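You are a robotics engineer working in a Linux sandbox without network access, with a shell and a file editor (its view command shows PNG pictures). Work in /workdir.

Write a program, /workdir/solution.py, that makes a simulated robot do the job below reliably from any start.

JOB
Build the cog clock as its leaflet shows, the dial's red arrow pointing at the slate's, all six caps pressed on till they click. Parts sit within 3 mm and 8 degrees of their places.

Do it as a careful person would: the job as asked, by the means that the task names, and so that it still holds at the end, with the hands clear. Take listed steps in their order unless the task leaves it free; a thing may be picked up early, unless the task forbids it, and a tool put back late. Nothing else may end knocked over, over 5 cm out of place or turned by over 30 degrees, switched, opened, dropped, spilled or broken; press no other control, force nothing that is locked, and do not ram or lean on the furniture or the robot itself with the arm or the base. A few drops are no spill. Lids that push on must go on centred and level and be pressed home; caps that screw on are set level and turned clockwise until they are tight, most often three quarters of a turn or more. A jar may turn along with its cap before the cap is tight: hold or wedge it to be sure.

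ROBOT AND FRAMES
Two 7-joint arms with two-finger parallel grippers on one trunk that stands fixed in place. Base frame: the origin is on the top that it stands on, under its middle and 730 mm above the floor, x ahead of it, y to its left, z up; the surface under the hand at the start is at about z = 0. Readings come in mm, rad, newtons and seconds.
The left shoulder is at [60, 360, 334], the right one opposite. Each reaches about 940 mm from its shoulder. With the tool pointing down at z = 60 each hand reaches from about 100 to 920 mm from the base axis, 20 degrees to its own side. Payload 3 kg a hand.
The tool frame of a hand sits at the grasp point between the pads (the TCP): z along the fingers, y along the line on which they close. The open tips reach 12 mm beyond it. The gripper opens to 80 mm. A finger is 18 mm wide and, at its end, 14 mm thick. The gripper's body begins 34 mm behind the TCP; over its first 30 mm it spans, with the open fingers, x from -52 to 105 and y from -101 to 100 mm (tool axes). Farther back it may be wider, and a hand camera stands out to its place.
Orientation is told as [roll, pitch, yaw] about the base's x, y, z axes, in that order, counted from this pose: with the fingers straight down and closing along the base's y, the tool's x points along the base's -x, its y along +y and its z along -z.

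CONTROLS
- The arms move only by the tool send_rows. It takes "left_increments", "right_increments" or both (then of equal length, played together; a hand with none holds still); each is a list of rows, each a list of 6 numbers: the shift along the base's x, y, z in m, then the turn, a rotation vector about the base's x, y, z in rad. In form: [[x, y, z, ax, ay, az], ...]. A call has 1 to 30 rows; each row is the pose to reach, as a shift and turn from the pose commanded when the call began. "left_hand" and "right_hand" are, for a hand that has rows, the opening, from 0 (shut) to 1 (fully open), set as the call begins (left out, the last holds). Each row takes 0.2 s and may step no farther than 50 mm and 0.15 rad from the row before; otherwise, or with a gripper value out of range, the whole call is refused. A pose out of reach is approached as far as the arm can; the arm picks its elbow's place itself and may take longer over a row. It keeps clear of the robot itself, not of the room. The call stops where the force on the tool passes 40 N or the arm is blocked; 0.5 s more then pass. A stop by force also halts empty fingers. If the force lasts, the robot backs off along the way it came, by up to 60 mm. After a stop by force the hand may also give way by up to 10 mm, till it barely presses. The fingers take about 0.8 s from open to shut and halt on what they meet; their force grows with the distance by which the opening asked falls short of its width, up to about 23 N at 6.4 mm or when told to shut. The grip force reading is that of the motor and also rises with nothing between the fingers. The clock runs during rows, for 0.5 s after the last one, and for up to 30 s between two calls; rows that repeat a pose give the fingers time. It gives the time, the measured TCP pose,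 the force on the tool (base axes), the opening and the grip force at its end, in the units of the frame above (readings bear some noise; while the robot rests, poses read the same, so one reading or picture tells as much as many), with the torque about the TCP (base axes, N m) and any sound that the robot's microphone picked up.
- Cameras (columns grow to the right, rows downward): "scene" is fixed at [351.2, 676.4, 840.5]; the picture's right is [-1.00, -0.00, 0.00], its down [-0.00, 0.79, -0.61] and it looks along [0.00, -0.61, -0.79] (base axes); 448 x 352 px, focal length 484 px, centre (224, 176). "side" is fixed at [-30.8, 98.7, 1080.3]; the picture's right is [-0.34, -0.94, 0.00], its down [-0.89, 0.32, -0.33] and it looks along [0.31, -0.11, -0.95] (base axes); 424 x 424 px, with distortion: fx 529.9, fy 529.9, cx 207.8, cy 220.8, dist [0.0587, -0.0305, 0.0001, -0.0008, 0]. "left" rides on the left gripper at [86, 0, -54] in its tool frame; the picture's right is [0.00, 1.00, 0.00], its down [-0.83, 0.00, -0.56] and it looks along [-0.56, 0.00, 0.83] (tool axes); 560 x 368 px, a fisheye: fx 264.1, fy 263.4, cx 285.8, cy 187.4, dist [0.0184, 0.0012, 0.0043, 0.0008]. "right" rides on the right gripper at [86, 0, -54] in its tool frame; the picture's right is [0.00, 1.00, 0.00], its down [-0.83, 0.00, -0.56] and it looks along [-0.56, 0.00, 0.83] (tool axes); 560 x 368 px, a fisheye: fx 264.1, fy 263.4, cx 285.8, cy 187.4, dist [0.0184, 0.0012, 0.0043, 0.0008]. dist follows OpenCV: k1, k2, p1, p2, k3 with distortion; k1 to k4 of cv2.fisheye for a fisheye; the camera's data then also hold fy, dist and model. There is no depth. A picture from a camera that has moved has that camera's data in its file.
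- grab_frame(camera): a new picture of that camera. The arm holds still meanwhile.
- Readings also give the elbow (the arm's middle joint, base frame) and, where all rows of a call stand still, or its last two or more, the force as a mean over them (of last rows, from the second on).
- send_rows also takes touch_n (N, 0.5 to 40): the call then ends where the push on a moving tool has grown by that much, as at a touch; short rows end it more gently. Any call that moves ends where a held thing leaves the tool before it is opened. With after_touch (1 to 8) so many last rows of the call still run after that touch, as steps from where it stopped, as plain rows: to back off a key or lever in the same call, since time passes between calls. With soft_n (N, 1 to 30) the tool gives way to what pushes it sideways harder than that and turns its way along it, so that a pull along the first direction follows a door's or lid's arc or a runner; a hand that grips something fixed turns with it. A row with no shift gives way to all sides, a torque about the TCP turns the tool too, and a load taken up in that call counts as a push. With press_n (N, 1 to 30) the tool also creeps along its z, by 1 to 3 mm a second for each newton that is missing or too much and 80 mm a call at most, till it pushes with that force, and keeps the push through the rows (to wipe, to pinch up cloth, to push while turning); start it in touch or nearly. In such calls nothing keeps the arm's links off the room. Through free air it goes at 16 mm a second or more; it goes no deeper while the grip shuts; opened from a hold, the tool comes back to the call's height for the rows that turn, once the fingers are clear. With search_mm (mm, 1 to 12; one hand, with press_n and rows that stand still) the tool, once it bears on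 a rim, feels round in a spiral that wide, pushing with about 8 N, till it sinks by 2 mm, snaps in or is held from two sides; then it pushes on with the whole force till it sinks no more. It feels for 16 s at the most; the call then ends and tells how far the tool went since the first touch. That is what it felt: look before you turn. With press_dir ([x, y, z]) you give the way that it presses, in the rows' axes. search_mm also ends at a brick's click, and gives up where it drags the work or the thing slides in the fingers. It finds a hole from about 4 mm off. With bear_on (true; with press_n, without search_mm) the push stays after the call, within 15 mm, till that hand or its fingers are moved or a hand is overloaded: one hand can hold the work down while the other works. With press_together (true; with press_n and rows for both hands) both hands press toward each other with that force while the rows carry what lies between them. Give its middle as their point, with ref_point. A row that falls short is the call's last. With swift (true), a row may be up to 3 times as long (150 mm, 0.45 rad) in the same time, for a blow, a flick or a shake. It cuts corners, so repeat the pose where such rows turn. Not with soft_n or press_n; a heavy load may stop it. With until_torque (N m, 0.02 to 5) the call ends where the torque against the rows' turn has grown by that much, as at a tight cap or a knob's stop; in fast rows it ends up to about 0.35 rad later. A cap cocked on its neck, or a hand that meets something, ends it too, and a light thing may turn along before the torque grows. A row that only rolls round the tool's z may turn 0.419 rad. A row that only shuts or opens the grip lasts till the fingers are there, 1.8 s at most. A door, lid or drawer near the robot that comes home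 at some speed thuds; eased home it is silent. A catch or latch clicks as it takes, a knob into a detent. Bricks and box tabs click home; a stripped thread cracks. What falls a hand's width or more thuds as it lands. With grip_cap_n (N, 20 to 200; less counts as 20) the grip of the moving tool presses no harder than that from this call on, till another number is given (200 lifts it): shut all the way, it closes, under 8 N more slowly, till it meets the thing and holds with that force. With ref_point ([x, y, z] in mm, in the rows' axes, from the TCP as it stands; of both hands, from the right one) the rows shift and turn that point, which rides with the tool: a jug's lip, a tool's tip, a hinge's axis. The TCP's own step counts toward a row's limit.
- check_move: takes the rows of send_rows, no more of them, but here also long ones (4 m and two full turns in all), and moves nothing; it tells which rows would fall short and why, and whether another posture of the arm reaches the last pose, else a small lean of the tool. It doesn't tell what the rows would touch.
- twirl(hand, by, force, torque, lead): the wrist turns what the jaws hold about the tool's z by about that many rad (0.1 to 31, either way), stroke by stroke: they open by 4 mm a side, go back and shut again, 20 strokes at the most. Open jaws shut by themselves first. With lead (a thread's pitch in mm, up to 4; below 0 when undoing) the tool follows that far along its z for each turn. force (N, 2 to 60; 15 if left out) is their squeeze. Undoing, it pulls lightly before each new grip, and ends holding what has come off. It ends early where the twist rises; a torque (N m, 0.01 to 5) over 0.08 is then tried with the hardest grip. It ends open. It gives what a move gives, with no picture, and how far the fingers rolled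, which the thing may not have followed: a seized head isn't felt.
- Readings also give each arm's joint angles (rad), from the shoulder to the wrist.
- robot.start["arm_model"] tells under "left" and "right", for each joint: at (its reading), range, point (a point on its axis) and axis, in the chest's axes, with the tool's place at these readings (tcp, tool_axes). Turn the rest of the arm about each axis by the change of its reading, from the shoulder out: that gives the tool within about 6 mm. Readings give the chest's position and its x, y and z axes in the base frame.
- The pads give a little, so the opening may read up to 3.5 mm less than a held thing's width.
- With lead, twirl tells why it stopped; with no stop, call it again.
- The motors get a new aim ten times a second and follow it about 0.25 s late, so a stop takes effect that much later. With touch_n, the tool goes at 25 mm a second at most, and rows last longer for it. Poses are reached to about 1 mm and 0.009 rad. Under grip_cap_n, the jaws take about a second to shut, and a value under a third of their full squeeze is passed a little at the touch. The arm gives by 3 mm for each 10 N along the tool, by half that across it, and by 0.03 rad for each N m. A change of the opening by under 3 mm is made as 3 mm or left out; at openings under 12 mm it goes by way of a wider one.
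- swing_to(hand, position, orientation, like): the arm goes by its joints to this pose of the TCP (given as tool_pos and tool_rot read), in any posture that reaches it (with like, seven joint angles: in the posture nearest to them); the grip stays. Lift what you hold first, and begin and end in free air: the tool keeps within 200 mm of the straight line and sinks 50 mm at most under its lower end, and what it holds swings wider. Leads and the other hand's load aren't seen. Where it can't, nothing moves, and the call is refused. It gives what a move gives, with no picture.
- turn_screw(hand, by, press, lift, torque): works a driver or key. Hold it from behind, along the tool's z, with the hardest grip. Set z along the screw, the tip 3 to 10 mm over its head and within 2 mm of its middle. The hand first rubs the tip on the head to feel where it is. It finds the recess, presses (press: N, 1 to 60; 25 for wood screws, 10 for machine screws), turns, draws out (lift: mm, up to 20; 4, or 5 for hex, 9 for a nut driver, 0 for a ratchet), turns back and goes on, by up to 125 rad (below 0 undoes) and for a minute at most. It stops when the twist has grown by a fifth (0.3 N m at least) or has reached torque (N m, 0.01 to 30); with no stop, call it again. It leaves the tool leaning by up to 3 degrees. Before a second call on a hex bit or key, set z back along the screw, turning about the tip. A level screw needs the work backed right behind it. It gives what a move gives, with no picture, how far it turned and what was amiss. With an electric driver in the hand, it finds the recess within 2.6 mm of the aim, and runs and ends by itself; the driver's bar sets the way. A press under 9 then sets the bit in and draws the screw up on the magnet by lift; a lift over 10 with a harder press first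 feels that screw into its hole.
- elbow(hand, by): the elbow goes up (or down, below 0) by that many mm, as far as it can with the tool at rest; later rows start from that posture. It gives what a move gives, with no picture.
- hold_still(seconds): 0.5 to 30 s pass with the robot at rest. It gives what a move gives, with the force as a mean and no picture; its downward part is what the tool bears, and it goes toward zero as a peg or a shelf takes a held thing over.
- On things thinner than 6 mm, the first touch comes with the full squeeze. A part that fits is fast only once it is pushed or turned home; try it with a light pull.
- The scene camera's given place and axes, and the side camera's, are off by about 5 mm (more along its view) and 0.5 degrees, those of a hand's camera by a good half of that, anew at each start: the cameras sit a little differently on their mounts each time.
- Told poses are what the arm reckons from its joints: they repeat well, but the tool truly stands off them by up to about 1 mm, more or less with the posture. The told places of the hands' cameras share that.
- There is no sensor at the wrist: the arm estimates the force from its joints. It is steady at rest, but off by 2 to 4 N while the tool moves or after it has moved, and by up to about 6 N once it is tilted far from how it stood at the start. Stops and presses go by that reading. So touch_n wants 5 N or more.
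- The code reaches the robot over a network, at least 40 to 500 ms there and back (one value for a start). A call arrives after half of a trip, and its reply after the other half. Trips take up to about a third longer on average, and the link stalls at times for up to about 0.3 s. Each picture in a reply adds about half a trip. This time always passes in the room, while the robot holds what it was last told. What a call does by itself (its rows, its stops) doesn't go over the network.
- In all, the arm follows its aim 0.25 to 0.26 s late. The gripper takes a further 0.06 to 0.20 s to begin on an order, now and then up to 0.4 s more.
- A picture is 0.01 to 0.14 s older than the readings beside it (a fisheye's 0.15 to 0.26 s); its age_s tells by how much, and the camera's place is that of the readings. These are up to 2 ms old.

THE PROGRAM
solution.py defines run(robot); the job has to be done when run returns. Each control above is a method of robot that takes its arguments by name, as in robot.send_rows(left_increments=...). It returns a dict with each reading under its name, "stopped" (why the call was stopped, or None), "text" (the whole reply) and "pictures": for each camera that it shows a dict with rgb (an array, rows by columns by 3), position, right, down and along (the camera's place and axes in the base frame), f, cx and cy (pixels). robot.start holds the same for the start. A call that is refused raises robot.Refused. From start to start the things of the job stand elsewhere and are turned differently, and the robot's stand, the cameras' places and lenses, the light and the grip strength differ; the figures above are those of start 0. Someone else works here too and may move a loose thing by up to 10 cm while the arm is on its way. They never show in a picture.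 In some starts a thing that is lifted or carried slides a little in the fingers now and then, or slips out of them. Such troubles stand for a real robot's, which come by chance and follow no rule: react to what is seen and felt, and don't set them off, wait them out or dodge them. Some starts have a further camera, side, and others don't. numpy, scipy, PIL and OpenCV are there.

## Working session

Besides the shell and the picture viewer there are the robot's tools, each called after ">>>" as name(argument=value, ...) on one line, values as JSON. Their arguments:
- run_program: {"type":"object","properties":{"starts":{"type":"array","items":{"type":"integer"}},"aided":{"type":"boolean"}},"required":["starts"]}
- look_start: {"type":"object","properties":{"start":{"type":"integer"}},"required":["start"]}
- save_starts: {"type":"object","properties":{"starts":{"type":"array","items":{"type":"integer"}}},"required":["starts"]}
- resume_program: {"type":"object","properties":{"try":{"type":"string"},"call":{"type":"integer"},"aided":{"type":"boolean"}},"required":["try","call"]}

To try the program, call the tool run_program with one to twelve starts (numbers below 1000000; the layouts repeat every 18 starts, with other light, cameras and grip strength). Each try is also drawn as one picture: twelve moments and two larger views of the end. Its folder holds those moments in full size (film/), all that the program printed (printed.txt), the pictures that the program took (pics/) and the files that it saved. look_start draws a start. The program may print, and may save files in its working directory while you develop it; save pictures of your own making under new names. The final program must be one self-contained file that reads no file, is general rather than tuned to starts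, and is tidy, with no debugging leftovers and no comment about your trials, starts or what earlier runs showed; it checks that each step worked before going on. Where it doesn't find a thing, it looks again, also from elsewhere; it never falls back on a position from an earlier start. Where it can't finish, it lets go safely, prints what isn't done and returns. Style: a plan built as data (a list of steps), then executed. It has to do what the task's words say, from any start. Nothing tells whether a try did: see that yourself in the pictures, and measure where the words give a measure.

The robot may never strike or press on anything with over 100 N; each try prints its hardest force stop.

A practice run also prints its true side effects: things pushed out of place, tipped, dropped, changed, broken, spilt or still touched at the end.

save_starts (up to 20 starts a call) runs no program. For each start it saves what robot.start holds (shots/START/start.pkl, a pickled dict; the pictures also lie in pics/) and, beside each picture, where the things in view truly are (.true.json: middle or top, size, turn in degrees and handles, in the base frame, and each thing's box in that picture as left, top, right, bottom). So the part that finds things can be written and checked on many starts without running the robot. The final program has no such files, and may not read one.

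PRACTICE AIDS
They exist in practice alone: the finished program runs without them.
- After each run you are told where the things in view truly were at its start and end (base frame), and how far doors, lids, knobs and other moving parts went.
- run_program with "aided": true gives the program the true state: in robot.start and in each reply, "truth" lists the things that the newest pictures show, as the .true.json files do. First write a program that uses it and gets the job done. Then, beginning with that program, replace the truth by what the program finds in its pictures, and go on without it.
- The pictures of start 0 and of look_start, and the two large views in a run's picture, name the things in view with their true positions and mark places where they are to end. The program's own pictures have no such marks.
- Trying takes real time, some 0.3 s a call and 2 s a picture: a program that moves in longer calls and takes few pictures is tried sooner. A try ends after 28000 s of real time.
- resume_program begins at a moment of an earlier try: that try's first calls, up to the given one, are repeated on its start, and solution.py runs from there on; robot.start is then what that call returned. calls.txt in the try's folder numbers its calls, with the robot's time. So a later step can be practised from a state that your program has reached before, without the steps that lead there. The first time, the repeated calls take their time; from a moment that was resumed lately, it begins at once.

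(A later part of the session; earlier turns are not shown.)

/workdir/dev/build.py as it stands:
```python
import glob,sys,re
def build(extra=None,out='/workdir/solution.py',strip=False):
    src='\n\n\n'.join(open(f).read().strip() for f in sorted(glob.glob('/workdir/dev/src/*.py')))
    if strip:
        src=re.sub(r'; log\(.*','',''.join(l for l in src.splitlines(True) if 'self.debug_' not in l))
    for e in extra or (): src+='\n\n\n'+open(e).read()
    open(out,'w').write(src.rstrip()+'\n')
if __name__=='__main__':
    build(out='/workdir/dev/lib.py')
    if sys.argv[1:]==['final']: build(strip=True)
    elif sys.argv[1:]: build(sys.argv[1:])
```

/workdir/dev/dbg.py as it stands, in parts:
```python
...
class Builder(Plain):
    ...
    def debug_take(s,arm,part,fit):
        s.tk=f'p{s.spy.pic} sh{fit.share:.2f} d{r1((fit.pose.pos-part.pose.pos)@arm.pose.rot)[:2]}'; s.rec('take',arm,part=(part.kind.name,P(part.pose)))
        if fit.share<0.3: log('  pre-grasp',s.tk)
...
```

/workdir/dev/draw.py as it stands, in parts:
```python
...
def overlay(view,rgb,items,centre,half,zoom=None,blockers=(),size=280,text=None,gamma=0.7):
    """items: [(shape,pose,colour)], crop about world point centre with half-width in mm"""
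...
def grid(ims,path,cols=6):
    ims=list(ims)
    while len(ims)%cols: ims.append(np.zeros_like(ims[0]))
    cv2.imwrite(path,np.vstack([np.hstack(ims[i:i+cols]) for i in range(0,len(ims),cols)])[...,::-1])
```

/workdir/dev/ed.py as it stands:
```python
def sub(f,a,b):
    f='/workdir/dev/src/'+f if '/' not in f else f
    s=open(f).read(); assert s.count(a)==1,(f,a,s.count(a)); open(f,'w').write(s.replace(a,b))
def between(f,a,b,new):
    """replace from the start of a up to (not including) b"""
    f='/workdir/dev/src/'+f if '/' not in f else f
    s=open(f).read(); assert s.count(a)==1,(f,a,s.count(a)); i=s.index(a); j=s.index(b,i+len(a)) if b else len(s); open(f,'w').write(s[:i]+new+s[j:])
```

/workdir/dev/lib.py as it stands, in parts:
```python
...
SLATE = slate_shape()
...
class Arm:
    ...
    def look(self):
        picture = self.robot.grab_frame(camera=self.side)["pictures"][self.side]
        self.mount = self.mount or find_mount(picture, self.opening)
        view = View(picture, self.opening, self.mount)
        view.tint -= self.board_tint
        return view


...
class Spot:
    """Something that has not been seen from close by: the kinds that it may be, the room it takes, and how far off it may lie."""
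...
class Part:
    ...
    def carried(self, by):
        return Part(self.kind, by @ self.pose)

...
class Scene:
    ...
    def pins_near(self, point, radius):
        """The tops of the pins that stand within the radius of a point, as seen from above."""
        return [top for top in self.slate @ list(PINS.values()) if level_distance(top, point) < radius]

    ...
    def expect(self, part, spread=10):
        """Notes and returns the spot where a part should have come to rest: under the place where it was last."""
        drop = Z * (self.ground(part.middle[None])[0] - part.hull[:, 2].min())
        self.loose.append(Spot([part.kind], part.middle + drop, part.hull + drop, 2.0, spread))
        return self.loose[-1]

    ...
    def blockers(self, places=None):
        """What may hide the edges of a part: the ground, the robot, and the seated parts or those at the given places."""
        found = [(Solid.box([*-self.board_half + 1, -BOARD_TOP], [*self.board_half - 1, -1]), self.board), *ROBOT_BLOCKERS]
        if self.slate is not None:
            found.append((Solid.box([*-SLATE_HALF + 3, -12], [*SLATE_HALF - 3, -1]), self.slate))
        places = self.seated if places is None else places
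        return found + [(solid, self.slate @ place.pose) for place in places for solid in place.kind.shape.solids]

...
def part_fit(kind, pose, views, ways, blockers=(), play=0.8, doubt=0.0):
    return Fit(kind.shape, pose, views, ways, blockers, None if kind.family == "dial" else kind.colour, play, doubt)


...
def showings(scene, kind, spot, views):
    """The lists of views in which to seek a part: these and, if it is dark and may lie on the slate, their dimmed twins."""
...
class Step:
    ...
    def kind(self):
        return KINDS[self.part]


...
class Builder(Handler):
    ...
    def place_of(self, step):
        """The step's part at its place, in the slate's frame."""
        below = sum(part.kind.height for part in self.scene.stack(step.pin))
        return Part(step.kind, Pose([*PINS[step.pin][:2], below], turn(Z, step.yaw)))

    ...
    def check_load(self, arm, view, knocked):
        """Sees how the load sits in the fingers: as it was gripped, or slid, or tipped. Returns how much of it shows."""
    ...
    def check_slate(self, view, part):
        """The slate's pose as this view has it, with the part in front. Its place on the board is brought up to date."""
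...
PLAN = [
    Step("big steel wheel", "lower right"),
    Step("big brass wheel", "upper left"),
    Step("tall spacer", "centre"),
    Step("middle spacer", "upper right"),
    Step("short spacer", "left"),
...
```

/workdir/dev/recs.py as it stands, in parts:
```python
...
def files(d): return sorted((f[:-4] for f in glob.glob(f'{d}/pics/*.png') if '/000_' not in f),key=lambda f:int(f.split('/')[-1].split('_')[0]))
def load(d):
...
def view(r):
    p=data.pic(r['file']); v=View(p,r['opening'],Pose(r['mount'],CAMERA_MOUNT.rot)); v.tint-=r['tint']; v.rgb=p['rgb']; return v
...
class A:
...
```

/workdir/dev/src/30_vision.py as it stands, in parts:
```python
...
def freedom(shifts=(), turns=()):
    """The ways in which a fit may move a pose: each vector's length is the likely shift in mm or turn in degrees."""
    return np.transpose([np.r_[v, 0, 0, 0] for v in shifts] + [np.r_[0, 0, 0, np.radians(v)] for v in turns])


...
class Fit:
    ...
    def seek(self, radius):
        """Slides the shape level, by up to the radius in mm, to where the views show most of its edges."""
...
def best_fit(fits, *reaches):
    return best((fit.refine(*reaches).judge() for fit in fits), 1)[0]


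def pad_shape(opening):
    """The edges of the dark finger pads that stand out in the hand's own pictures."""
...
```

```bash
cd /workdir/dev && cat > e1.py <<'EOF'
from ed import *
between('75_handler.py','        looks = kind.tinged if','        if fit.share > 0.25:','''        scene.loose.remove(part)
        scene.loose.append(spot := Spot(kind.lookalikes, part.middle, part.hull, 2.0))
        looks, ways = kind.tinged if scene.pins_near(part.middle, kind.hub) else kind, freedom([3 * X, 3 * Y, Z], [2 * Z])
        fit = best_fit([part_fit(looks, part.pose, shown, ways, scene.blockers(), play=0).seek(4)
                        for shown in showings(scene, kind, spot, [arm.look()])], 3, 2, 2)
        self.debug_take(arm, part, fit)
''')
EOF
python e1.py && rm e1.py && cd .. && python dev/build.py dev/dbg.py && cd dev && grep -n "debug_take" -A6 dbg.py | head -20; (time python t_77.py) 2>&1 | grep -v rest | cut -c1-200
```

```text
75:    def debug_take(s,arm,part,fit):
76-        s.tk=f'p{s.spy.pic} sh{fit.share:.2f} d{r1((fit.pose.pos-part.pose.pos)@arm.pose.rot)[:2]}'; s.rec('take',arm,part=(part.kind.name,P(part.pose)))
77-        if fit.share<0.3: log('  pre-grasp',s.tk)
78-    def push(s,part):
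79-        t=time.process_time(); r=super().push(part); log(' push',s.spy.n,part.kind.name,r1(part.middle),r and (s.busy.side,r1(s.pushed_from[-1].pos),'tilt',round(180-s.busy.pose.tilt),'to',r1(s.scene.loose[-1].middle)),f'{time.process_time()-t:.0f}s'); return r
80-    def put_aside(s,arm):
81-        load=arm.load; super().put_aside(arm); log(' aside',s.spy.n,r1(s.scene.loose[-1].middle),'tilt',round(load.carried(arm.pose).pose.tilt))
(562, 569) prop 601 0.61 [452.8  64.3  23.3] 14
(562, 569) prop 601 0.61 [452.8  64.3  23.3] 14
  -> 601 (array([452.8,  64.3,  24.3]), 14) 9
(642, 649) prop 595 0.6 [452.9  64.3  23.2] 14
(642, 649) prop 593 0.6 [452.9  64.3  23.2] 14
  -> 595 (array([452.9,  64.3,  24.3]), 14) 9
  -> 22 (array([406.8,   3.8,  32. ]), 90) 1
  -> 52 (array([404.4,   3.8,  32. ]), 90) 1
  -> 52 (array([404.8,   3.7,  32.1]), 88) 1

real	0m28.274s
user	0m28.045s
sys	0m0.196s
```

```bash
cd /workdir && cat runs/077_start1625/printed.txt | head -20; cat runs/077_start1615/printed.txt | head; sed -n '535,556p' runs/077_start1625/calls.txt | cut -c1-160; echo; sed -n '540,563p' runs/077_start1615/calls.txt | cut -c1-160
```

```text
big steel wheel: the big steel wheel has jammed or tipped on its pin
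short spacer: the short spacer is not on its pin
Stopping: no short spacer is to be found.
Not done: the short spacer on the right pin.
Not done: the teal wheel on the right pin.
Not done: the copper wheel on the left pin.
Not done: the small brass wheel on the upper right pin.
Not done: the cap on the lower right pin.
Not done: the cap on the upper left pin.
Not done: the cap on the left pin.
Not done: the cap on the right pin.
Not done: the cap on the upper right pin.
Not done: the dial on the centre pin.
Not done: the hour hand on the centre pin.
Not done: the minute hand on the centre pin.
Not done: the cap on the centre pin.
copper wheel: the copper wheel slipped out of the fingers
Stopping: no copper wheel is to be found.
Not done: the copper wheel on the left pin.
Not done: the small brass wheel on the upper right pin.
Not done: the cap on the lower right pin.
Not done: the cap on the upper left pin.
Not done: the cap on the left pin.
Not done: the cap on the right pin.
Not done: the cap on the upper right pin.
Not done: the dial on the centre pin.
535 686.7 s send_rows
536 688.3 s send_rows
537 688.5 s grab_frame
538 691.9 s check_move
539 693.3 s send_rows
540 695.6 s swing_to
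541 695.7 s check_move
542 697.5 s send_rows
543 699.0 s send_rows
544 699.1 s grab_frame
545 699.6 s check_move
546 701.4 s send_rows
547 703.0 s swing_to
548 703.1 s check_move
549 704.9 s swing_to
550 706.7 s swing_to
551 706.9 s check_move
552 709.2 s swing_to
553 709.3 s check_move
554 710.6 s send_rows
555 712.2 s send_rows
556 712.4 s grab_frame

540 856.6 s swing_to
541 857.0 s check_move
542 859.1 s swing_to
543 859.5 s check_move
544 859.9 s grab_frame
545 860.5 s check_move
546 862.3 s swing_to
547 862.7 s check_move
548 864.0 s send_rows
549 864.4 s grab_frame
550 865.0 s check_move
551 866.6 s swing_to
552 867.0 s check_move
553 867.4 s grab_frame
554 868.0 s check_move
555 869.9 s swing_to
556 870.3 s check_move
557 870.7 s grab_frame
558 871.3 s check_move
559 873.9 s swing_to
560 874.3 s check_move
561 874.7 s grab_frame
562 875.5 s check_move
563 879.4 s swing_to
```

```bash
cd /workdir && cat > dev/x_resume.py <<'EOF'
DONE = PLAN[:5]
PLAN[:] = PLAN[5:7]
Sound = Builder
class Builder(Sound):
    primed = False
    def take_stock(s):
        super().take_stock()
        if not s.primed:
            s.primed = True
            for step in DONE:
                s.scene.seated.append(s.place_of(step))
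            s.scene.expect(s.place_of(PLAN[0]).carried(s.scene.slate), spread=35)
EOF
python dev/build.py dev/dbg.py dev/x_resume.py
```

```text
(no output)
```

>>> resume_program(try="077_start1625", call=544)

```text
start 1625: the program ran to its end; ended at 1247 s after 397 calls; force stops 0; side effects: none; picture: runs/079_start1625/film.png
truly, at the start (base frame, mm): slate plaque middle [344.0, -32.0, 52.0], turned 19.0 degrees; big brass wheel middle [426.0, 274.0, 18.0], turned 164.0 degrees; copper wheel middle [454.0, 159.0, 18.0], turned -91.0 degrees; short spacer middle [260.0, 113.0, 17.0], turned 157.0 degrees; big steel wheel middle [510.0, -339.0, 17.0], turned 80.0 degrees; teal wheel middle [343.0, -238.0, 18.0], turned 146.0 degrees; short spacer middle [281.0, 306.0, 17.0], turned -166.0 degrees; small brass wheel middle [377.0, 181.0, 18.0], turned 141.0 degrees; middle spacer middle [241.0, 342.0, 10.0], turned -160.0 degrees; tall spacer middle [149.0, 239.0, 15.0], turned 11.0 degrees; clock dial middle [293.0, -366.0, 18.0], turned -169.0 degrees; hour hand middle [138.0, -25.0, 5.0], turned -89.0 degrees; minute hand middle [137.0, 34.0, 5.0], turned 117.0 degrees; pearl cap middle [249.0, 149.0, 18.0], turned 130.0 degrees; pearl cap middle [181.0, -181.0, 18.0], turned -90.0 degrees; pearl cap middle [216.0, 196.0, 18.0], turned 137.0 degrees
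truly, at the end (base frame, mm): slate plaque middle [343.0, -33.0, 52.0], turned 19.0 degrees; big brass wheel middle [272.0, -25.0, 30.0], turned -161.0 degrees; copper wheel middle [454.0, 159.0, 18.0], turned -91.0 degrees; short spacer middle [278.0, -80.0, 29.0], turned 85.0 degrees; big steel wheel middle [412.0, -45.0, 30.0], turned 163.0 degrees; teal wheel middle [411.0, 8.0, 40.0], turned -161.0 degrees; short spacer middle [411.0, 8.0, 29.0], turned -114.0 degrees; small brass wheel middle [377.0, 181.0, 18.0], turned 141.0 degrees; middle spacer middle [373.0, 33.0, 34.0], turned -165.0 degrees; tall spacer middle [343.0, -33.0, 39.0], turned 30.0 degrees; clock dial middle [293.0, -366.0, 18.0], turned -169.0 degrees; hour hand middle [138.0, -25.0, 5.0], turned -89.0 degrees; minute hand middle [137.0, 34.0, 5.0], turned 117.0 degrees; pearl cap middle [249.0, 149.0, 18.0], turned 130.0 degrees; pearl cap middle [181.0, -181.0, 18.0], turned -90.0 degrees; pearl cap middle [216.0, 196.0, 18.0], turned 137.0 degrees
short spacer: the short spacer slipped out of the fingers
short spacer: the short spacer has jammed or tipped on its pin
short spacer: the short spacer slipped out of the fingers
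short spacer: the short spacer has jammed or tipped on its pin
The clock is built.
```

```bash
cd /workdir && cut -c1-220 runs/079_start1625/log.txt | head -70; cat > dev/x_resume.py <<'EOF'
DONE = PLAN[:7]
PLAN[:] = PLAN[7:9]
Sound = Builder
class Builder(Sound):
    primed = False
    def take_stock(s):
        super().take_stock()
        if not s.primed:
            s.primed = True
            for step in DONE:
                s.scene.seated.append(s.place_of(step))
EOF
python dev/build.py dev/dbg.py dev/x_resume.py
```

```text
STEP 4 short spacer right t 706 cpu 1
 stock 36 12 slate [342.2, -32.9, 24.0] 18.7
 examine 49 p11 [410.6, 8.1, 29.0] 35 -> ('short spacer', [405.5, 2.5, 32.1], 'tilt 88') 8s
 take 49 short spacer 0 None  0s
 take 63 short spacer 22 ('right', 14.8, 'hub', [-3.0, 0.0, 11.4], 'tilt', 12, 'yaw', -152, 'j', [0.4, 0.1, 2.2]) p12 sh0.45 d[2.0, -0.9] 1s
  # 66 send_rows {} [408.5, -82.7, 90.2] F [-1.1, 0.4, 0.5] w 0.0 the held thing left the tool 
  TROUBLE the short spacer slipped out of the fingers
 examine 78 p14 [406.3, -87.8, 32.9] 40 -> ('short spacer', [440.6, -74.3, 32.0], 'tilt 89') 14s
 take 78 short spacer 0 None  0s
 take 92 short spacer 40 ('right', 14.8, 'hub', [-2.7, 0.0, 9.9], 'tilt', 12, 'yaw', 145, 'j', [0.4, 0.0, 2.4]) p15 sh0.48 d[1.3, 0.2] 1s
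  # 95 send_rows {'touch_n': 7} [417.7, -190.1, 28.7] F [0.9, 0.1, 1.1] w 14.8 touch 
 aside 97 [423.0, -193.2, 19.9] tilt 25
 examine 112 p17 [423.0, -193.2, 19.9] 12 -> ('short spacer', [419.5, -191.4, 17.0], 'tilt 0') 3s
 take 126 short spacer 96 ('right', 15.1, 'hub', [0.4, -0.0, 10.3], 'tilt', 12, 'yaw', 13, 'j', [0.3, 0.0, 2.6]) p18 sh0.60 d[0.7, 0.1] 0s
  load 131 p19 firm sh0.49 net19 d[-3.0, 0.0, -0.1] r[-0.0, 0.0] tilt 0 | -12
  slate sh0.91 d[-0.3, -0.4, 0.2] yaw 18.4 tilt 0.1
  entry 136 True nudge,brink (0, 0) [-0.2, 0.4] at [-1.5, -0.2] depth 6.9 right
  # 137 send_rows {'touch_n': 12} [412.3, 8.5, 60.5] F [1.8, -0.2, 2.3] w 15.1 touch 
  # 138 send_rows {'touch_n': 12} [412.4, 8.6, 59.5] F [2.7, 0.5, 2.0] w 15.1 touch 
  # 139 send_rows {'touch_n': 8} [412.2, 8.3, 59.6] F [2.7, 0.5, 1.4] w 15.1 touch 
  bottom 139 20.0
  TROUBLE the short spacer has jammed or tipped on its pin
 aside 146 [421.6, -293.1, 17.0] tilt 0
 examine 157 p21 [421.6, -293.1, 17.0] 12 -> ('short spacer', [419.4, -293.3, 17.0], 'tilt 0') 3s
 take 171 short spacer 96 ('right', 15.1, 'hub', [-0.1, 0.0, 11.3], 'tilt', 12, 'yaw', -3, 'j', [0.2, 0.0, 2.7]) p22 sh0.58 d[0.5, -0.7] 0s
  # 174 send_rows {} [423.4, -21.3, 90.0] F [-0.7, -1.5, 0.5] w 0.0 the held thing left the tool 
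  TROUBLE the short spacer slipped out of the fingers
 examine 193 p25 [421.8, -22.9, 32.0] 40 -> ('short spacer', [433.1, -60.1, 32.0], 'tilt 0') 17s
 take 207 short spacer 96 ('right', 14.8, 'hub', [1.0, -0.0, 10.7], 'tilt', 12, 'yaw', 151, 'j', [0.4, 0.1, 2.4]) p26 sh0.47 d[1.7, -0.2] 1s
  load 212 p27 firm sh0.52 net25 d[-1.9, 0.2, -0.0] r[0.1, 0.0] tilt 0 | -0
  slate sh0.80 d[0.9, 1.0, -0.5] yaw 18.5 tilt 0.1
  entry 216 True nudge,brink (0, 0) [0.0, 0.2] at [-0.3, 0.6] depth 7.2 right
  # 217 send_rows {'touch_n': 12} [414.8, 11.4, 61.1] F [0.8, 0.1, 0.2] w 14.8 touch 
  # 218 send_rows {'touch_n': 12} [414.7, 11.4, 61.0] F [-0.1, -0.2, 1.4] w 14.8 touch 
  # 219 send_rows {'touch_n': 8} [414.7, 11.4, 61.0] F [-0.2, -0.4, 1.6] w 14.8 touch 
  bottom 219 21.8
  TROUBLE the short spacer has jammed or tipped on its pin
 aside 226 [371.5, 268.0, 17.0] tilt 0
 stock 302 13 slate [341.8, -33.3, 24.0] 18.6
 examine 315 p42 [368.3, 268.8, 17.0] 10 -> ('short spacer', [368.7, 267.0, 17.0], 'tilt 0') 2s
 take 326 short spacer 96 ('left', 14.6, 'hub', [0.4, -0.0, 12.6], 'tilt', 25, 'yaw', 74, 'j', [0.1, 0.0, 2.8]) p43 sh0.66 d[-0.2, 0.1] 0s
  load 331 p44 firm sh0.37 net-1 d[-2.0, 0.0, -0.1] r[0.0, -0.0] tilt 0 | -8
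  slate sh0.93 d[-0.1, -0.1, 0.9] yaw 18.8 tilt 0.4
  entry 335 True nudge,brink (0, 0) [-0.6, 0.8] at [-0.7, 0.3] depth 3.7 left
  bottom 337 -1.0
  load 338 p45 firm sh0.44 net16 d[-0.6, -0.1, -0.0] r[-0.0, 0.0] tilt 0 | -8
  seated 340 -1.0 
  slate sh0.94 d[-0.3, -0.1, 1.0] yaw 18.8 tilt 0.4
  confirm 341 p46 sh0.49 d[-0.1, -0.0, -1.2] dyaw 0.0 f10 short spacer tilt 0
STEP 341 teal wheel right t 1172 cpu 65
 examine 360 p48 [340.4, -237.8, 17.0] 10 -> ('teal wheel', [341.5, -238.9, 18.0], 'tilt 0') 2s
 take 378 teal wheel 72 ('left', 15.1, 'hub', [0.3, 0.0, 10.8], 'tilt', 0, 'yaw', 116, 'j', [0.7, -0.0, 1.7]) p49 sh0.70 d[-0.2, -1.1] 1s
  load 383 p50 firm sh0.60 net67 d[-1.6, -0.0, -0.1] r[0.0, 0.0] tilt 0 | -16
  slate sh0.78 d[1.0, -0.0, 0.2] yaw 18.9 tilt 0.4
  entry 385 True nudge,brink (0, 0) [0.0, -0.2] at [-0.2, -0.1] depth 3.3 left
  bottom 387 -0.6
  load 388 p51 firm sh0.58 net60 d[0.1, -0.1, -0.1] r[-0.1, -0.3] tilt 0 | -15
  seated 390 -0.6 
  slate sh0.83 d[0.3, -0.0, -0.0] yaw 18.8 tilt 0.4
  confirm 391 p52 sh0.67 d[-0.2, -0.1, -0.1] dyaw 0.4 f106 teal wheel tilt 0
END 397 p52 t 1246 cpu 68
```

>>> resume_program(try="077_start1615", call=544)

```text
start 1615: the program ran to its end; ended at 1086 s after 143 calls; force stops 0; side effects: none; picture: runs/080_start1615/film.png
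truly, at the start (base frame, mm): slate plaque middle [371.0, -111.0, 52.0], turned -159.0 degrees; big brass wheel middle [510.0, 204.0, 18.0], turned 94.0 degrees; copper wheel middle [365.0, 195.0, 18.0], turned -172.0 degrees; short spacer middle [200.0, 214.0, 17.0], turned 169.0 degrees; big steel wheel middle [442.0, -364.0, 18.0], turned 86.0 degrees; teal wheel middle [409.0, -279.0, 18.0], turned 177.0 degrees; short spacer middle [99.0, 61.0, 5.0], turned 6.0 degrees; small brass wheel middle [423.0, 59.0, 18.0], turned -57.0 degrees; middle spacer middle [163.0, 96.0, 10.0], turned -59.0 degrees; tall spacer middle [257.0, 304.0, 8.0], turned -4.0 degrees; clock dial middle [335.0, -392.0, 18.0], turned -90.0 degrees; hour hand middle [146.0, -427.0, 5.0], turned 83.0 degrees; minute hand middle [263.0, -500.0, 5.0], turned 146.0 degrees; pearl cap middle [181.0, 34.0, 6.0], turned 72.0 degrees; pearl cap middle [156.0, -177.0, 6.0], turned -134.0 degrees; pearl cap middle [239.0, 175.0, 18.0], turned 159.0 degrees
truly, at the end (base frame, mm): slate plaque middle [371.0, -109.0, 52.0], turned -159.0 degrees; big brass wheel middle [441.0, -114.0, 30.0], turned 141.0 degrees; copper wheel middle [433.0, -59.0, 40.0], turned 129.0 degrees; short spacer middle [304.0, -153.0, 29.0], turned -79.0 degrees; big steel wheel middle [300.0, -100.0, 30.0], turned 129.0 degrees; teal wheel middle [304.0, -153.0, 40.0], turned -158.0 degrees; short spacer middle [433.0, -59.0, 29.0], turned 60.0 degrees; small brass wheel middle [343.0, -175.0, 50.0], turned -40.0 degrees; middle spacer middle [343.0, -176.0, 34.0], turned -83.0 degrees; tall spacer middle [371.0, -109.0, 39.0], turned 40.0 degrees; clock dial middle [335.0, -392.0, 18.0], turned -90.0 degrees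; hour hand middle [146.0, -427.0, 5.0], turned 83.0 degrees; minute hand middle [263.0, -500.0, 5.0], turned 146.0 degrees; pearl cap middle [181.0, 34.0, 6.0], turned 72.0 degrees; pearl cap middle [156.0, -177.0, 6.0], turned -134.0 degrees; pearl cap middle [239.0, 175.0, 18.0], turned 159.0 degrees
The clock is built.
```

```bash
cd /workdir && cut -c1-220 runs/080_start1615/log.txt | head -30; cat dev/recs.py; sed -n '1,74p' dev/dbg.py | cut -c1-260; ls runs/079_start1625/pics | head -60 | tr '\n' ' '
```

```text
STEP 4 copper wheel left t 866 cpu 1
 stock 36 11 slate [371.0, -108.4, 24.0] -159.3
 examine 49 p11 [453.4, 61.5, 17.0] 10 -> ('copper wheel', [454.2, 65.1, 25.7], 'tilt 14') 6s
  pre-grasp p12 sh0.29 d[1.3, -0.9]
 take 68 copper wheel 72 ('left', 14.6, 'hub', [0.1, -0.0, 11.8], 'tilt', 14, 'yaw', -3, 'j', [0.4, 0.0, 2.3]) p12 sh0.29 d[1.3, -0.9] 1s
  load 73 p13 firm sh0.32 net-16 d[-0.9, -0.1, 0.0] r[0.0, -0.1] tilt 0 | -23
  slate sh0.84 d[-1.0, 0.0, -0.4] yaw -159.2 tilt 0.3
  entry 78 True nudge,brink (0, 0) [0.2, -0.1] at [-0.8, -0.7] depth 6.8 left
  bottom 80 -0.1
  load 81 p14 firm sh0.25 net-25 d[-0.3, -0.1, -0.0] r[0.0, -1.3] tilt 0 | -29
  seated 83 -0.1 
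  slate sh0.86 d[-0.2, 0.5, -0.5] yaw -159.1 tilt 0.3
  confirm 84 p15 sh0.53 d[0.1, -0.2, -0.7] dyaw -0.6 f145 copper wheel tilt 0
STEP 84 small brass wheel upper right t 995 cpu 14
 examine 99 p17 [421.4, 59.5, 17.0] 10 -> ('small brass wheel', [422.1, 60.6, 18.0], 'tilt 0') 1s
 take 109 small brass wheel 72 ('left', 14.6, 'hub', [-0.2, 0.0, 12.8], 'tilt', 12, 'yaw', -163, 'j', [0.4, 0.4, 2.4]) p18 sh0.57 d[0.3, -0.2] 1s
  load 114 p19 firm sh0.42 net9 d[-1.2, -0.1, -0.0] r[0.1, -0.1] tilt 0 | -16
  slate sh0.79 d[0.6, -0.2, 0.2] yaw -159.2 tilt 0.2
  entry 119 True nudge,brink (0, 0) [-0.5, -0.5] at [-0.9, 0.8] depth 6.6 left
  bottom 121 -0.2
  load 122 p20 firm sh0.41 net9 d[-0.2, 0.1, 0.0] r[0.1, 1.2] tilt 0 | -7
  seated 124 -0.2 
  slate sh0.82 d[0.1, 0.2, -0.0] yaw -159.2 tilt 0.2
  confirm 125 p21 sh0.50 d[-0.2, 0.2, -0.5] dyaw -0.5 f13 small brass wheel tilt 0
  slate sh0.92 d[1.4, -0.6, 1.9] yaw -159.2 tilt 0.1
  confirm 137 p22 sh0.68 d[0.2, 0.5, -0.2] dyaw -0.9 f55 small brass wheel tilt 0
END 143 p22 t 1086 cpu 18
import sys,os; os.environ['OMP_NUM_THREADS']=os.environ['OPENBLAS_NUM_THREADS']='1'; sys.path.insert(0,'/workdir/dev')
import pickle,glob,numpy as np,lib,data
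from lib import *
cv2.setNumThreads(1)
def files(d): return sorted((f[:-4] for f in glob.glob(f'{d}/pics/*.png') if '/000_' not in f),key=lambda f:int(f.split('/')[-1].split('_')[0]))
def load(d):
    R=pickle.load(open(d+'/rec.pkl','rb')); F=files(d)
    for r in R:
        r['file']=F[r['pic']-1] if r['pic']<=len(F) else None
        r['slate']=Pose(*r['slate']); r['seated']=[Part(KINDS[k],Pose(*p)) for k,p in r['seated']]
        r['load']=r['load'] and Part(KINDS[r['load'][0]],Pose(*r['load'][1])); r['step']=Step(*r['step']); r['dir']=d
        for k in('end','at'):
            if k in r: r[k]=Pose(*r[k])
    return R
def view(r):
    p=data.pic(r['file']); v=View(p,r['opening'],Pose(r['mount'],CAMERA_MOUNT.rot)); v.tint-=r['tint']; v.rgb=p['rgb']; return v
class B(Builder):
    def __init__(s,r):
        s.scene=Scene.__new__(Scene); s.scene.slate=r['slate']; s.scene.seated=r['seated']; s.scene.loose=[]; s.scene.board=Pose([340,0,12]); s.scene.board_half=np.array([165.,370])
    def debug_slate(s,v,f): s.sf=f
    def debug_load(s,a,v,f,g): s.firm,s.slid=f,g
class A:
    def __init__(s,r): s.load=r['load']
import time,pickle
LOG=open('log.txt','w')
def log(*a): print(*a,file=LOG,flush=True)
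REC=[]
P=lambda p:(p.pos,p.rot)
def r1(v): return np.round(v,1).tolist()
class Spy:
    def __init__(s,robot): s.r=robot; s.start=robot.start; s.Refused=robot.Refused; s.truth=[]; s.n=0; s.pic=0; s.seen={}; s.touched=set(); s.t=0
    def watch(s):
        for t in s.truth:
            k=t['name']
            if 'cap' in k or 'short' in k or any(n in k for n in s.touched): continue
            if k in s.seen and np.linalg.norm(np.subtract(t['centre'],s.seen[k]))>6: log('  MOVED',s.n,k,s.seen[k],t['centre'],'hand passed at',r1(min((boxes_gaps(hand_boxes(o),(p.inv@s.seen[k])[None])[0] for p,o in TRAIL),default=0)))
            s.seen[k]=t['centre']
    def __getattr__(s,name):
        def call(**k):
            try: o=getattr(s.r,name)(**k)
            except s.Refused as e: s.n+=1; log('  #',s.n,name,'REFUSED',str(e)[:200]); raise
            s.n+=1; s.t=o.get('time',s.t)
            if name=='grab_frame': s.truth=o.get('truth') or []; s.pic+=1; s.watch()
            side='left' if 'left_increments' in k or k.get('hand')=='left' else 'right'
            opts={a:b for a,b in k.items() if 'increments' not in a and a not in('position','orientation','like','press_dir')}
            if name=='check_move':
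                if 'fall short' in o['text']: log('  #',s.n,'check',o['text'][o['text'].index('(row'):][:90].replace('\n',' '))
            elif name!='grab_frame' and (o.get('stopped') or 'heard' in o['text']):
                log('  #',s.n,name,opts,r1(o[side+'_tool_pos']),'F',r1(o[side+'_contact_force']),'w',o[side+'_gripper_width'],(o.get('stopped') or '').split('; the commanded')[0].replace('the force on the tool changed by as much as was asked','touch').split(':
            if name=='swing_to' and np.abs(np.subtract(o[side+'_joint angles'],k['like'])).max()>0.35: log('  #',s.n,'swing off',r1(o[side+'_joint angles']),r1(k['like']))
            return o
        return call
_note=Arm.note
TRAIL=[]
def note(arm,reply):
    try: _note(arm,reply)
    finally:
        B=arm.linkage.balls(arm.posture[None])[0]; g=(solids_gap(POST,B)-Linkage.RADII); h=solids_gap(POST,arm.pose@hand_points(27)).min()
        q,sl=arm.linkage.solve([arm.pose]); d=np.linalg.norm(arm.linkage.balls(q)[0][:2].mean(0)-B[:2].mean(0))
        if d>140 and reply.get('time',0)>7 and abs(d-getattr(arm,'dev',0))>25: log('  ELBOW',arm.side,round(d),r1(arm.pose.pos),r1(arm.posture))
        if d<=140 or abs(d-getattr(arm,'dev',0))>25: arm.dev=d
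        if min(g.min(),h)<4: log('  NEAR POST',arm.side,r1(g),r1(h),r1(arm.posture))
Arm.note=note
_send=Arm.send
MOVES=[]
def send(arm,poses,**k):
    TRAIL.extend((p,round(arm.opening)) for p in in_steps(arm.aim,poses,10,5)); del TRAIL[:-600]; q,a=arm.posture,arm.aim
    try: return _send(arm,poses,**k)
    finally:
        if not all(a.near(p,30,10) for p in poses): MOVES.append((arm.robot.n,arm.side,q,[P(p) for p in [a,*poses]],arm.posture,P(arm.pose))); pickle.dump(MOVES,open('moves.pkl','wb'))
Arm.send=send
Plain=Builder
class Builder(Plain):
    def __init__(s,robot): s.spy=Spy(robot); super().__init__(s.spy)
    def carry_out(s,step):
        log('STEP',s.spy.n,step.part,step.pin,f't {s.spy.t:.0f} cpu {time.process_time():.0f}'); s.step=step
        try: super().carry_out(step)
        except Stuck as e: log('FAILED',e); raise
    def retire(s):
        super().retire(); log('END',s.spy.n,f'p{s.spy.pic} t {s.spy.t:.0f} cpu {time.process_time():.0f}')
    def true(s,kind,mid):
        T=[t for t in s.spy.truth if kind.name in t['name']]
        t=min(T,key=lambda t:np.linalg.norm(mid-t['centre']),default=None)
        return t if t and np.linalg.norm(mid-t['centre'])<25 else None
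    def err(s,kind,pose):
        m=pose@((kind.hull.min(0)+kind.hull.max(0))/2); t=s.true(kind,m)
        return f"e{r1(m-t['centre'])} tilt {pose.tilt:.0f}/{t['tilt']} ey {wrap(pose.yaw-t['yaw'],kind.period) if kind.period else 0:.1f}" if t else f"tilt {pose.tilt:.0f}"
    def examine(s,spot,kinds):
        t=time.process_time(); p=super().examine(spot,kinds)
        log(' examine',s.spy.n,f'p{s.spy.pic}',r1(spot.middle),spot.spread,'->',p and (p.kind.name,r1(p.middle),s.err(p.kind,p.pose)),f'{time.process_time()-t:.0f}s')
        s.rec('examine',s.busy,kinds=[k.name for k in kinds],middle=spot.middle,spread=spot.spread,found=p and (p.kind.name,P(p.pose))); return p
    def take_stock(s):
        super().take_stock(); log(' stock',s.spy.n,len(s.scene.loose),'slate',r1(s.scene.slate.pos),round(s.scene.slate.yaw,1))
    def take(s,part,options):
        t=time.process_time(); options=list(options); s.spy.touched.add(part.kind.name); s.tk=''
        arm=super().take(part,options)
        log(' take',s.spy.n,part.kind.name,len(options),arm and (arm.side,arm.opening,'hub',r1(arm.load.middle),'tilt',round(180-arm.pose.tilt),'yaw',round(bearing(-arm.pose.rot[:,0])),'j',r1(arm.posture[1:4])),s.tk,f'{time.process_time()-t:.0f}s'); return arm
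593_right.json 593_right.png 601_left.json 601_left.png 605_left.json 605_left.png 608_left.json 608_left.png 611_left.json 611_left.png 618_right.json 618_right.png 621_right.json 621_right.png 624_right.json 624_right.png 627_right.json 627_right.png 630_right.json 630_right.png 637_right.json 637_right.png 644_right.json 644_right.png 653_right.json 653_right.png 667_right.json 667_right.png 674_right.json 674_right.png 684_right.json 684_right.png 702_right.json 702_right.png 709_right.json 709_right.png 719_right.json 719_right.png 729_right.json 729_right.png 749_right.json 749_right.png 756_right.json 756_right.png 765_right.json 765_right.png 778_right.json 778_right.png 786_right.json 786_right.png 793_right.json 793_right.png 802_right.json 802_right.png 813_right.json 813_right.png 837_left.json 837_left.png 841_left.json 841_left.png 
```

```bash
cd /workdir && python dev/build.py final && cd dev && sed -n '82,120p' dbg.py | cut -c1-300; cat draw.py; cat > t_79.py <<'EOF'
from recs import *
from draw import *
R=load('/workdir/runs/079_start1625'); ims=[]
print([(r['what'] if 'what' in r else list(r)[0],r['pic']) for r in R][:60])
print(R[0].keys())
EOF
python t_79.py
```

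```text
    def debug_load(s,arm,view,firm,slid,fit):
        s.rec('bottom' if getattr(s,'bottom',0) else 'load',arm); s.bottom=False; k=arm.load.kind; was=view.tool@arm.load.pose
        d=lambda f:f"sh{f.share:.2f} net{f.net:.0f} d{r1((f.pose@k.core-was@k.core)@view.tool.rot)} r{r1(np.degrees(rotvec(f.pose.rot@was.rot.T))@view.tool.rot)[1:]}"
        log('  load',s.spy.n,f'p{s.spy.pic}','firm',d(firm),s.err(k,fit.pose),'| SLID '+d(slid) if fit is slid else f'| {slid.net-firm.net:.0f}')
    def debug_bottom(s,arm,short): log("  bottom",s.spy.n,r1(short)); s.bottom=True
    def debug_slate(s,view,fit):
        log('  slate',f"sh{fit.share:.2f} d{r1(fit.pose.pos-s.scene.slate.pos)} yaw {fit.pose.yaw:.1f} tilt {fit.pose.tilt:.1f}")
    def debug_brink(s,arm,end,nudge): s.br=(nudge,r1(((arm.pose.pos-end.pos)*(X+Y))@end.rot)[:2])
    def debug_entry(s,arm,end,brink,ok):
        log('  entry',s.spy.n,ok,'nudge,brink',*s.br,'at',r1(((arm.pose.pos-end.pos)*(X+Y))@end.rot)[:2],'depth',r1(brink-arm.pose.pos[2]),arm.side); s.rec('push',arm,ok=ok,end=P(end),at=P(arm.pose))
    def seat(s,arm,step):
        try: r=super().seat(arm,step)
        except Trouble as e:
            if 'brought' in str(e): s.dump(arm)
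            raise
        log('  seated',s.spy.n,r1(r),arm.sounds); return r
    def dump(s,arm):
        log('  DUMP',s.spy.n,r1(arm.posture),r1(arm.aim.pos),[(r1(t.middle),t.weight) for t in s.scene.loose])
        s.rec('dump',arm,posture=arm.posture,aim=P(arm.aim),loose=[([k.name for k in t.kinds],t.middle,t.hull,t.weight) for t in s.scene.loose])
    def rec(s,what,arm,**k):
        REC.append(dict(what=what,pic=s.spy.pic,side=arm.side,opening=arm.opening,mount=arm.mount.pos,tint=arm.board_tint,slate=P(s.scene.slate),board=(P(s.scene.board),s.scene.board_half),cams={a.side:(a.mount and a.mount.pos,a.board_tint) for a in s.arms},seated=[(p.kind.name,P(p.pose)) for p in s
    def debug_confirm(s,kind,view,seen,fit):
        s.rec('confirm',s.busy)
        log('  confirm',s.spy.n,f'p{s.spy.pic}',f"sh{fit.share:.2f} d{r1(fit.pose.pos-seen.pos)} dyaw {wrap(fit.pose.yaw-seen.yaw):.1f} f{fit.firmness[-1]:.0f}",kind.name,s.err(kind,fit.pose))
import numpy as np, cv2
import lib
def overlay(view,rgb,items,centre,half,zoom=None,blockers=(),size=280,text=None,gamma=0.7):
    """items: [(shape,pose,colour)], crop about world point centre with half-width in mm"""
    c=view.project(centre); h=max(12,half*view.focal[0]/np.linalg.norm(centre-view.pose.pos)); z=size/(2*h)
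    M=np.array([[-z,0,size/2+c[0]*z],[0,-z,size/2+c[1]*z]])
    im=cv2.warpAffine((255*(rgb/255.)**gamma).astype(np.uint8),M,(size,size),flags=cv2.INTER_CUBIC)
    for shape,pose,col in items:
        t=lib.Trace(shape,pose,view,blockers)
        if t.count:
            for p in view.project(t.points)@M[:,:2].T+M[:,2]: cv2.circle(im,(int(p[0]*16),int(p[1]*16)),14,col,-1,cv2.LINE_AA,4)
    if text:
        for i,l in enumerate(text.split('\n')): cv2.putText(im,l,(2,12+13*i),0,0.42,(255,255,0),1,cv2.LINE_AA)
    return im
def grid(ims,path,cols=6):
    ims=list(ims)
    while len(ims)%cols: ims.append(np.zeros_like(ims[0]))
    cv2.imwrite(path,np.vstack([np.hstack(ims[i:i+cols]) for i in range(0,len(ims),cols)])[...,::-1])
[('examine', 11), ('take', 12), ('examine', 14), ('take', 15), ('examine', 17), ('take', 18), ('load', 19), ('push', 19), ('examine', 21), ('take', 22), ('examine', 25), ('take', 26), ('bottom', 27), ('push', 27), ('examine', 42), ('take', 43), ('bottom', 44), ('push', 44), ('bottom', 45), ('confirm', 46), ('examine', 48), ('take', 49), ('load', 50), ('push', 50), ('bottom', 51), ('confirm', 52)]
dict_keys(['what', 'pic', 'side', 'opening', 'mount', 'tint', 'slate', 'board', 'cams', 'seated', 'load', 'step', 'truth', 'kinds', 'middle', 'spread', 'found', 'file', 'dir'])
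```

```bash
cd /workdir/dev && cat > t_79.py <<'EOF'
from recs import *
from draw import *
R=load('/workdir/runs/079_start1625'); ims=[]
F=[f for f in files('/workdir/runs/079_start1625')]; print(len(F),F[0])
print(R[0]['cams'])
class BB(B):
    def debug_load(s,a,v,f,g,h): s.firm=f
for r in R:
    if r['what'] in('load','bottom') and r['pic'] in(19,27,44):
        r['file']=F[r['pic']-1+len(F)-52]
        v=view(r); b=BB(r); a=A(r); was=v.tool@a.load.pose; b.check_load(a,v,False); s=b.check_slate(v,a.load.carried(v.tool))
        c=v.tool@[0,0,17]; k=a.load.kind
        ims+=[overlay(v,v.rgb,[],c,22,size=480,text=str(r['pic']),gamma=0.5),overlay(v,v.rgb,[(k.shape,was,(255,0,0)),(pad_shape(r['opening']),v.tool,(0,255,255))],c,22,size=480,gamma=0.5),overlay(v,v.rgb,[(k.shape,b.firm.pose,(0,255,0)),(SLATE,s,(255,255,0))],c,22,size=480,gamma=0.5)]
grid(ims,'/workdir/view/a.png',3)
EOF
python t_79.py
```

```text
53 /workdir/runs/079_start1625/pics/593_right
{'left': (array([ 9.08933181e+01, -5.93046457e-02, -5.78257731e+01]), array([ 0.17022857, -0.12647991], dtype=float32)), 'right': (array([ 81.22439083,  -1.77697742, -53.86897855]), array([ 0.14854565, -0.08447033], dtype=float32))}
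```

View /workdir/view/a.png

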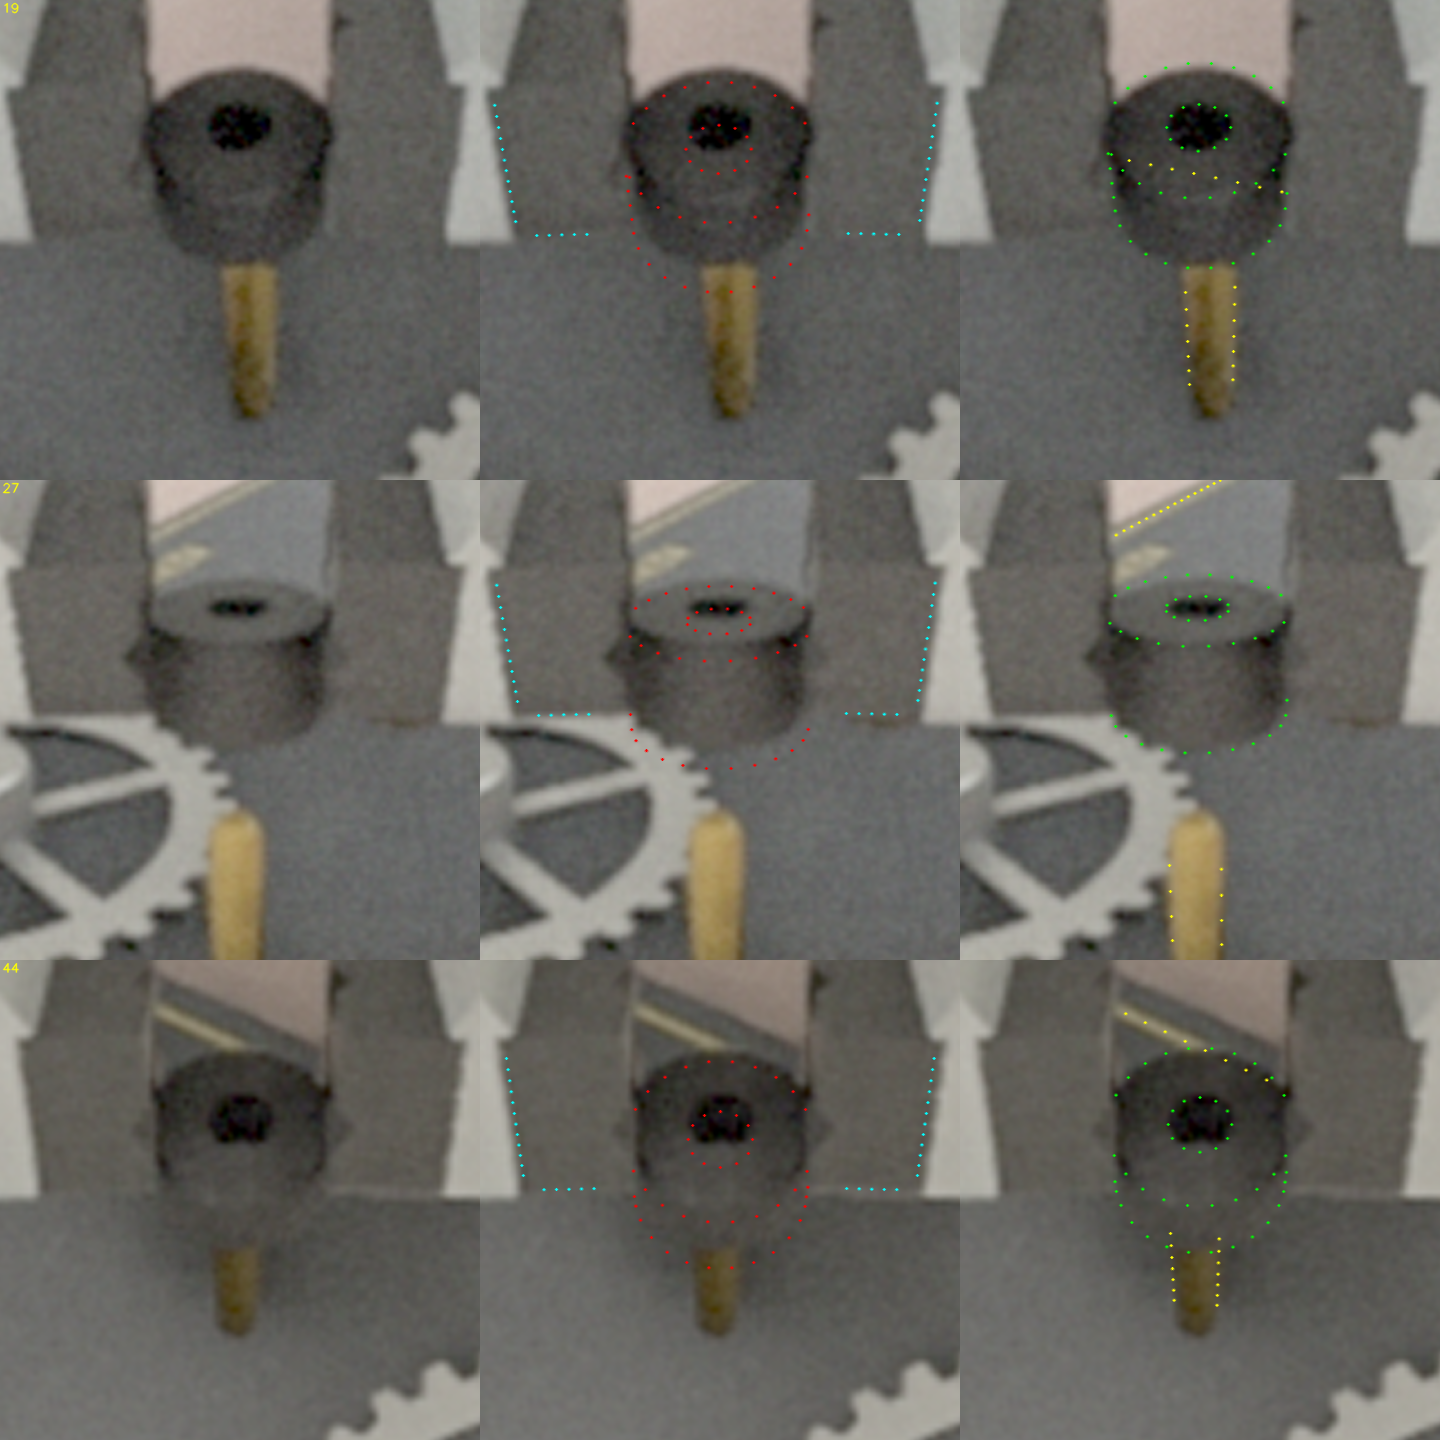

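```bash
cd /workdir && python dev/build.py final && python -m py_compile solution.py && awk 'length>130' solution.py | wc -l && grep -n -i "debug\|log(\"\|pickle\|open(" solution.py; python -m pyflakes solution.py 2>/dev/null; wc -l solution.py; diff dev/final_077.py solution.py | head -150; cp solution.py dev/final_081.py; rm -rf dev/src_081; cp -r dev/src dev/src_081
```

```text
0
2358 solution.py
7a8
> from copy import copy
270a272,276
>     def lookalikes(self):
>         """This kind, and those that it is easily mistaken for."""
>         return [self] + [other for other in SMALL if other.colour is self.colour and other is not self]
> 
>     @property
272c278
<         """The kind as it may look on a pin, where the parts around cast their colours on it."""
---
>         """The kind as it may look on a pin or against another part, where those around cast their colours on it."""
341a348
> PIN_SOLIDS = [Shape().prism(circle(BORE, 8) + (x, y), 0, height).solids[0] for x, y, height in PINS.values()]
404c411
<         self.opening, self.mask = opening, None
---
>         self.opening, self.mask, self.dim = opening, None, False
475a483,500
>     def dimmed(self, ground, tint):
>         """A twin for seeking a dark part of this tint on the dark ground that the given points lie on.
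> 
>         Faint edges count more in it, and the edges of light or coloured things count little.
>         """
>         colours = cv2.GaussianBlur(np.float32(np.dstack([self.tint, self.light])), (0, 0), 0.7)
>         shown = sample(colours, self.project(ground))
>         *usual, shade = np.median(shown[shown[:, 2] < np.median(shown[:, 2]) + 0.15], axis=0)
>         sheen = np.maximum(shade, cv2.morphologyEx(colours[..., 2], cv2.MORPH_OPEN, np.ones((41, 41))))
>         coloured = (np.linalg.norm(colours[..., :2] - usual, axis=2) > 0.3) & (colours[..., 2] > shade - 0.5)
>         foreign = coloured | (colours[..., 2] > sheen + 0.38)
>         steepest = np.maximum(cv2.dilate(np.linalg.norm(np.dstack(self.slopes), axis=2), np.ones((5, 5))), 0.1)
>         gain = np.where(cv2.dilate(np.uint8(foreign), None)[..., None], 0.07 / steepest[..., None], (1.3, 0, 0))
>         twin = copy(self)
>         twin.slopes = [np.float32(slope * gain) for slope in self.slopes]
>         twin.tint, twin.dim = np.float32(tint + foreign[..., None] * (0.22, 0.07)), True
>         return twin
> 
524c549
<             if self.colour.dark:
---
>             if self.colour.dark and not self.view.dim:
1237c1262
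<     body, blockers = replace(kind, shape=ring) if kind.family == "wheel" else kind, scene.blockers()
---
>     body, blockers = replace(kind.tinged, shape=ring) if kind.family == "wheel" else kind, scene.blockers()
1246c1271
<         fits = [spun for fit in fits for spun in spun_fits(kind, fit)]
---
>         fits = [spun for fit in fits for spun in spun_fits(kind.tinged, fit)]
1249a1275,1287
> def showings(scene, kind, spot, views):
>     """The lists of views in which to seek a part: these and, if it is dark and may lie on the slate, their dimmed twins."""
>     if not kind.colour.dark or rectangle_distance(scene.slate, SLATE_HALF, spot.middle) > spot.spread - 10:
>         return [views]
>     points, twins = Grid(Pose(spot.middle), (-50, -50), (50, 50), 3).at_height(SLATE_TOP).reshape(-1, 3), []
>     for view in views:
>         bare = points[(scene.ground(points) == SLATE_TOP) & view.sees(points, scene.blockers())]
>         if len(bare):
>             twins.append(view.dimmed(bare, kind.colour.dull))
>             twins[-1].blockers = view.blockers + [(solid, scene.slate) for solid in PIN_SOLIDS]
>     return [views, twins] if twins else [views]
> 
> 
1251a1290,1291
>     taken = ROBOT_BLOCKERS + [(solid, other.pose) for other in scene.built for solid in other.kind.shape.solids]
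>     sought = [(kind, shown) for kind in scene.unseated(kinds) for shown in showings(scene, kind, spot, views)]
1254,1255c1294,1295
<         for kind in scene.unseated(kinds):
<             for fit in search(scene, kind, spot, views):
---
>         for kind, shown in sought:
>             for fit in search(scene, kind, spot, shown):
1258c1298
<                 if sunk < 4 and all(np.linalg.norm(part.middle - other.middle) > 6 for other in scene.built):
---
>                 if sunk < 4 and solids_gap(taken, part.pose @ np.outer((0, 1, 2), kind.core)).min() > -2:
1871,1873d1910
<         looks = kind.tinged if scene.pins_near(part.middle, kind.hub) else kind
<         fit = part_fit(looks, part.pose, [arm.look()], freedom([3 * X, 3 * Y, Z], [2 * Z]), scene.blockers(), play=0)
<         fit.seek(4).refine(3, 2, 2).judge()
1875c1912,1915
<         scene.loose.append(spot := Spot([kind], part.middle, part.hull, 2.0))
---
>         scene.loose.append(spot := Spot(kind.lookalikes, part.middle, part.hull, 2.0))
>         looks, ways = kind.tinged if scene.pins_near(part.middle, kind.hub) else kind, freedom([3 * X, 3 * Y, Z], [2 * Z])
>         fit = best_fit([part_fit(looks, part.pose, shown, ways, scene.blockers(), play=0).seek(4)
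>                         for shown in showings(scene, kind, spot, [arm.look()])], 3, 2, 2)
1933c1973
<         self.scene.expect(part, spread=12 if part.pose.tilt < 45 else 30)
---
>         self.scene.expect(part, spread=12 if part.pose.tilt < 45 else 30).kinds = part.kind.lookalikes
```

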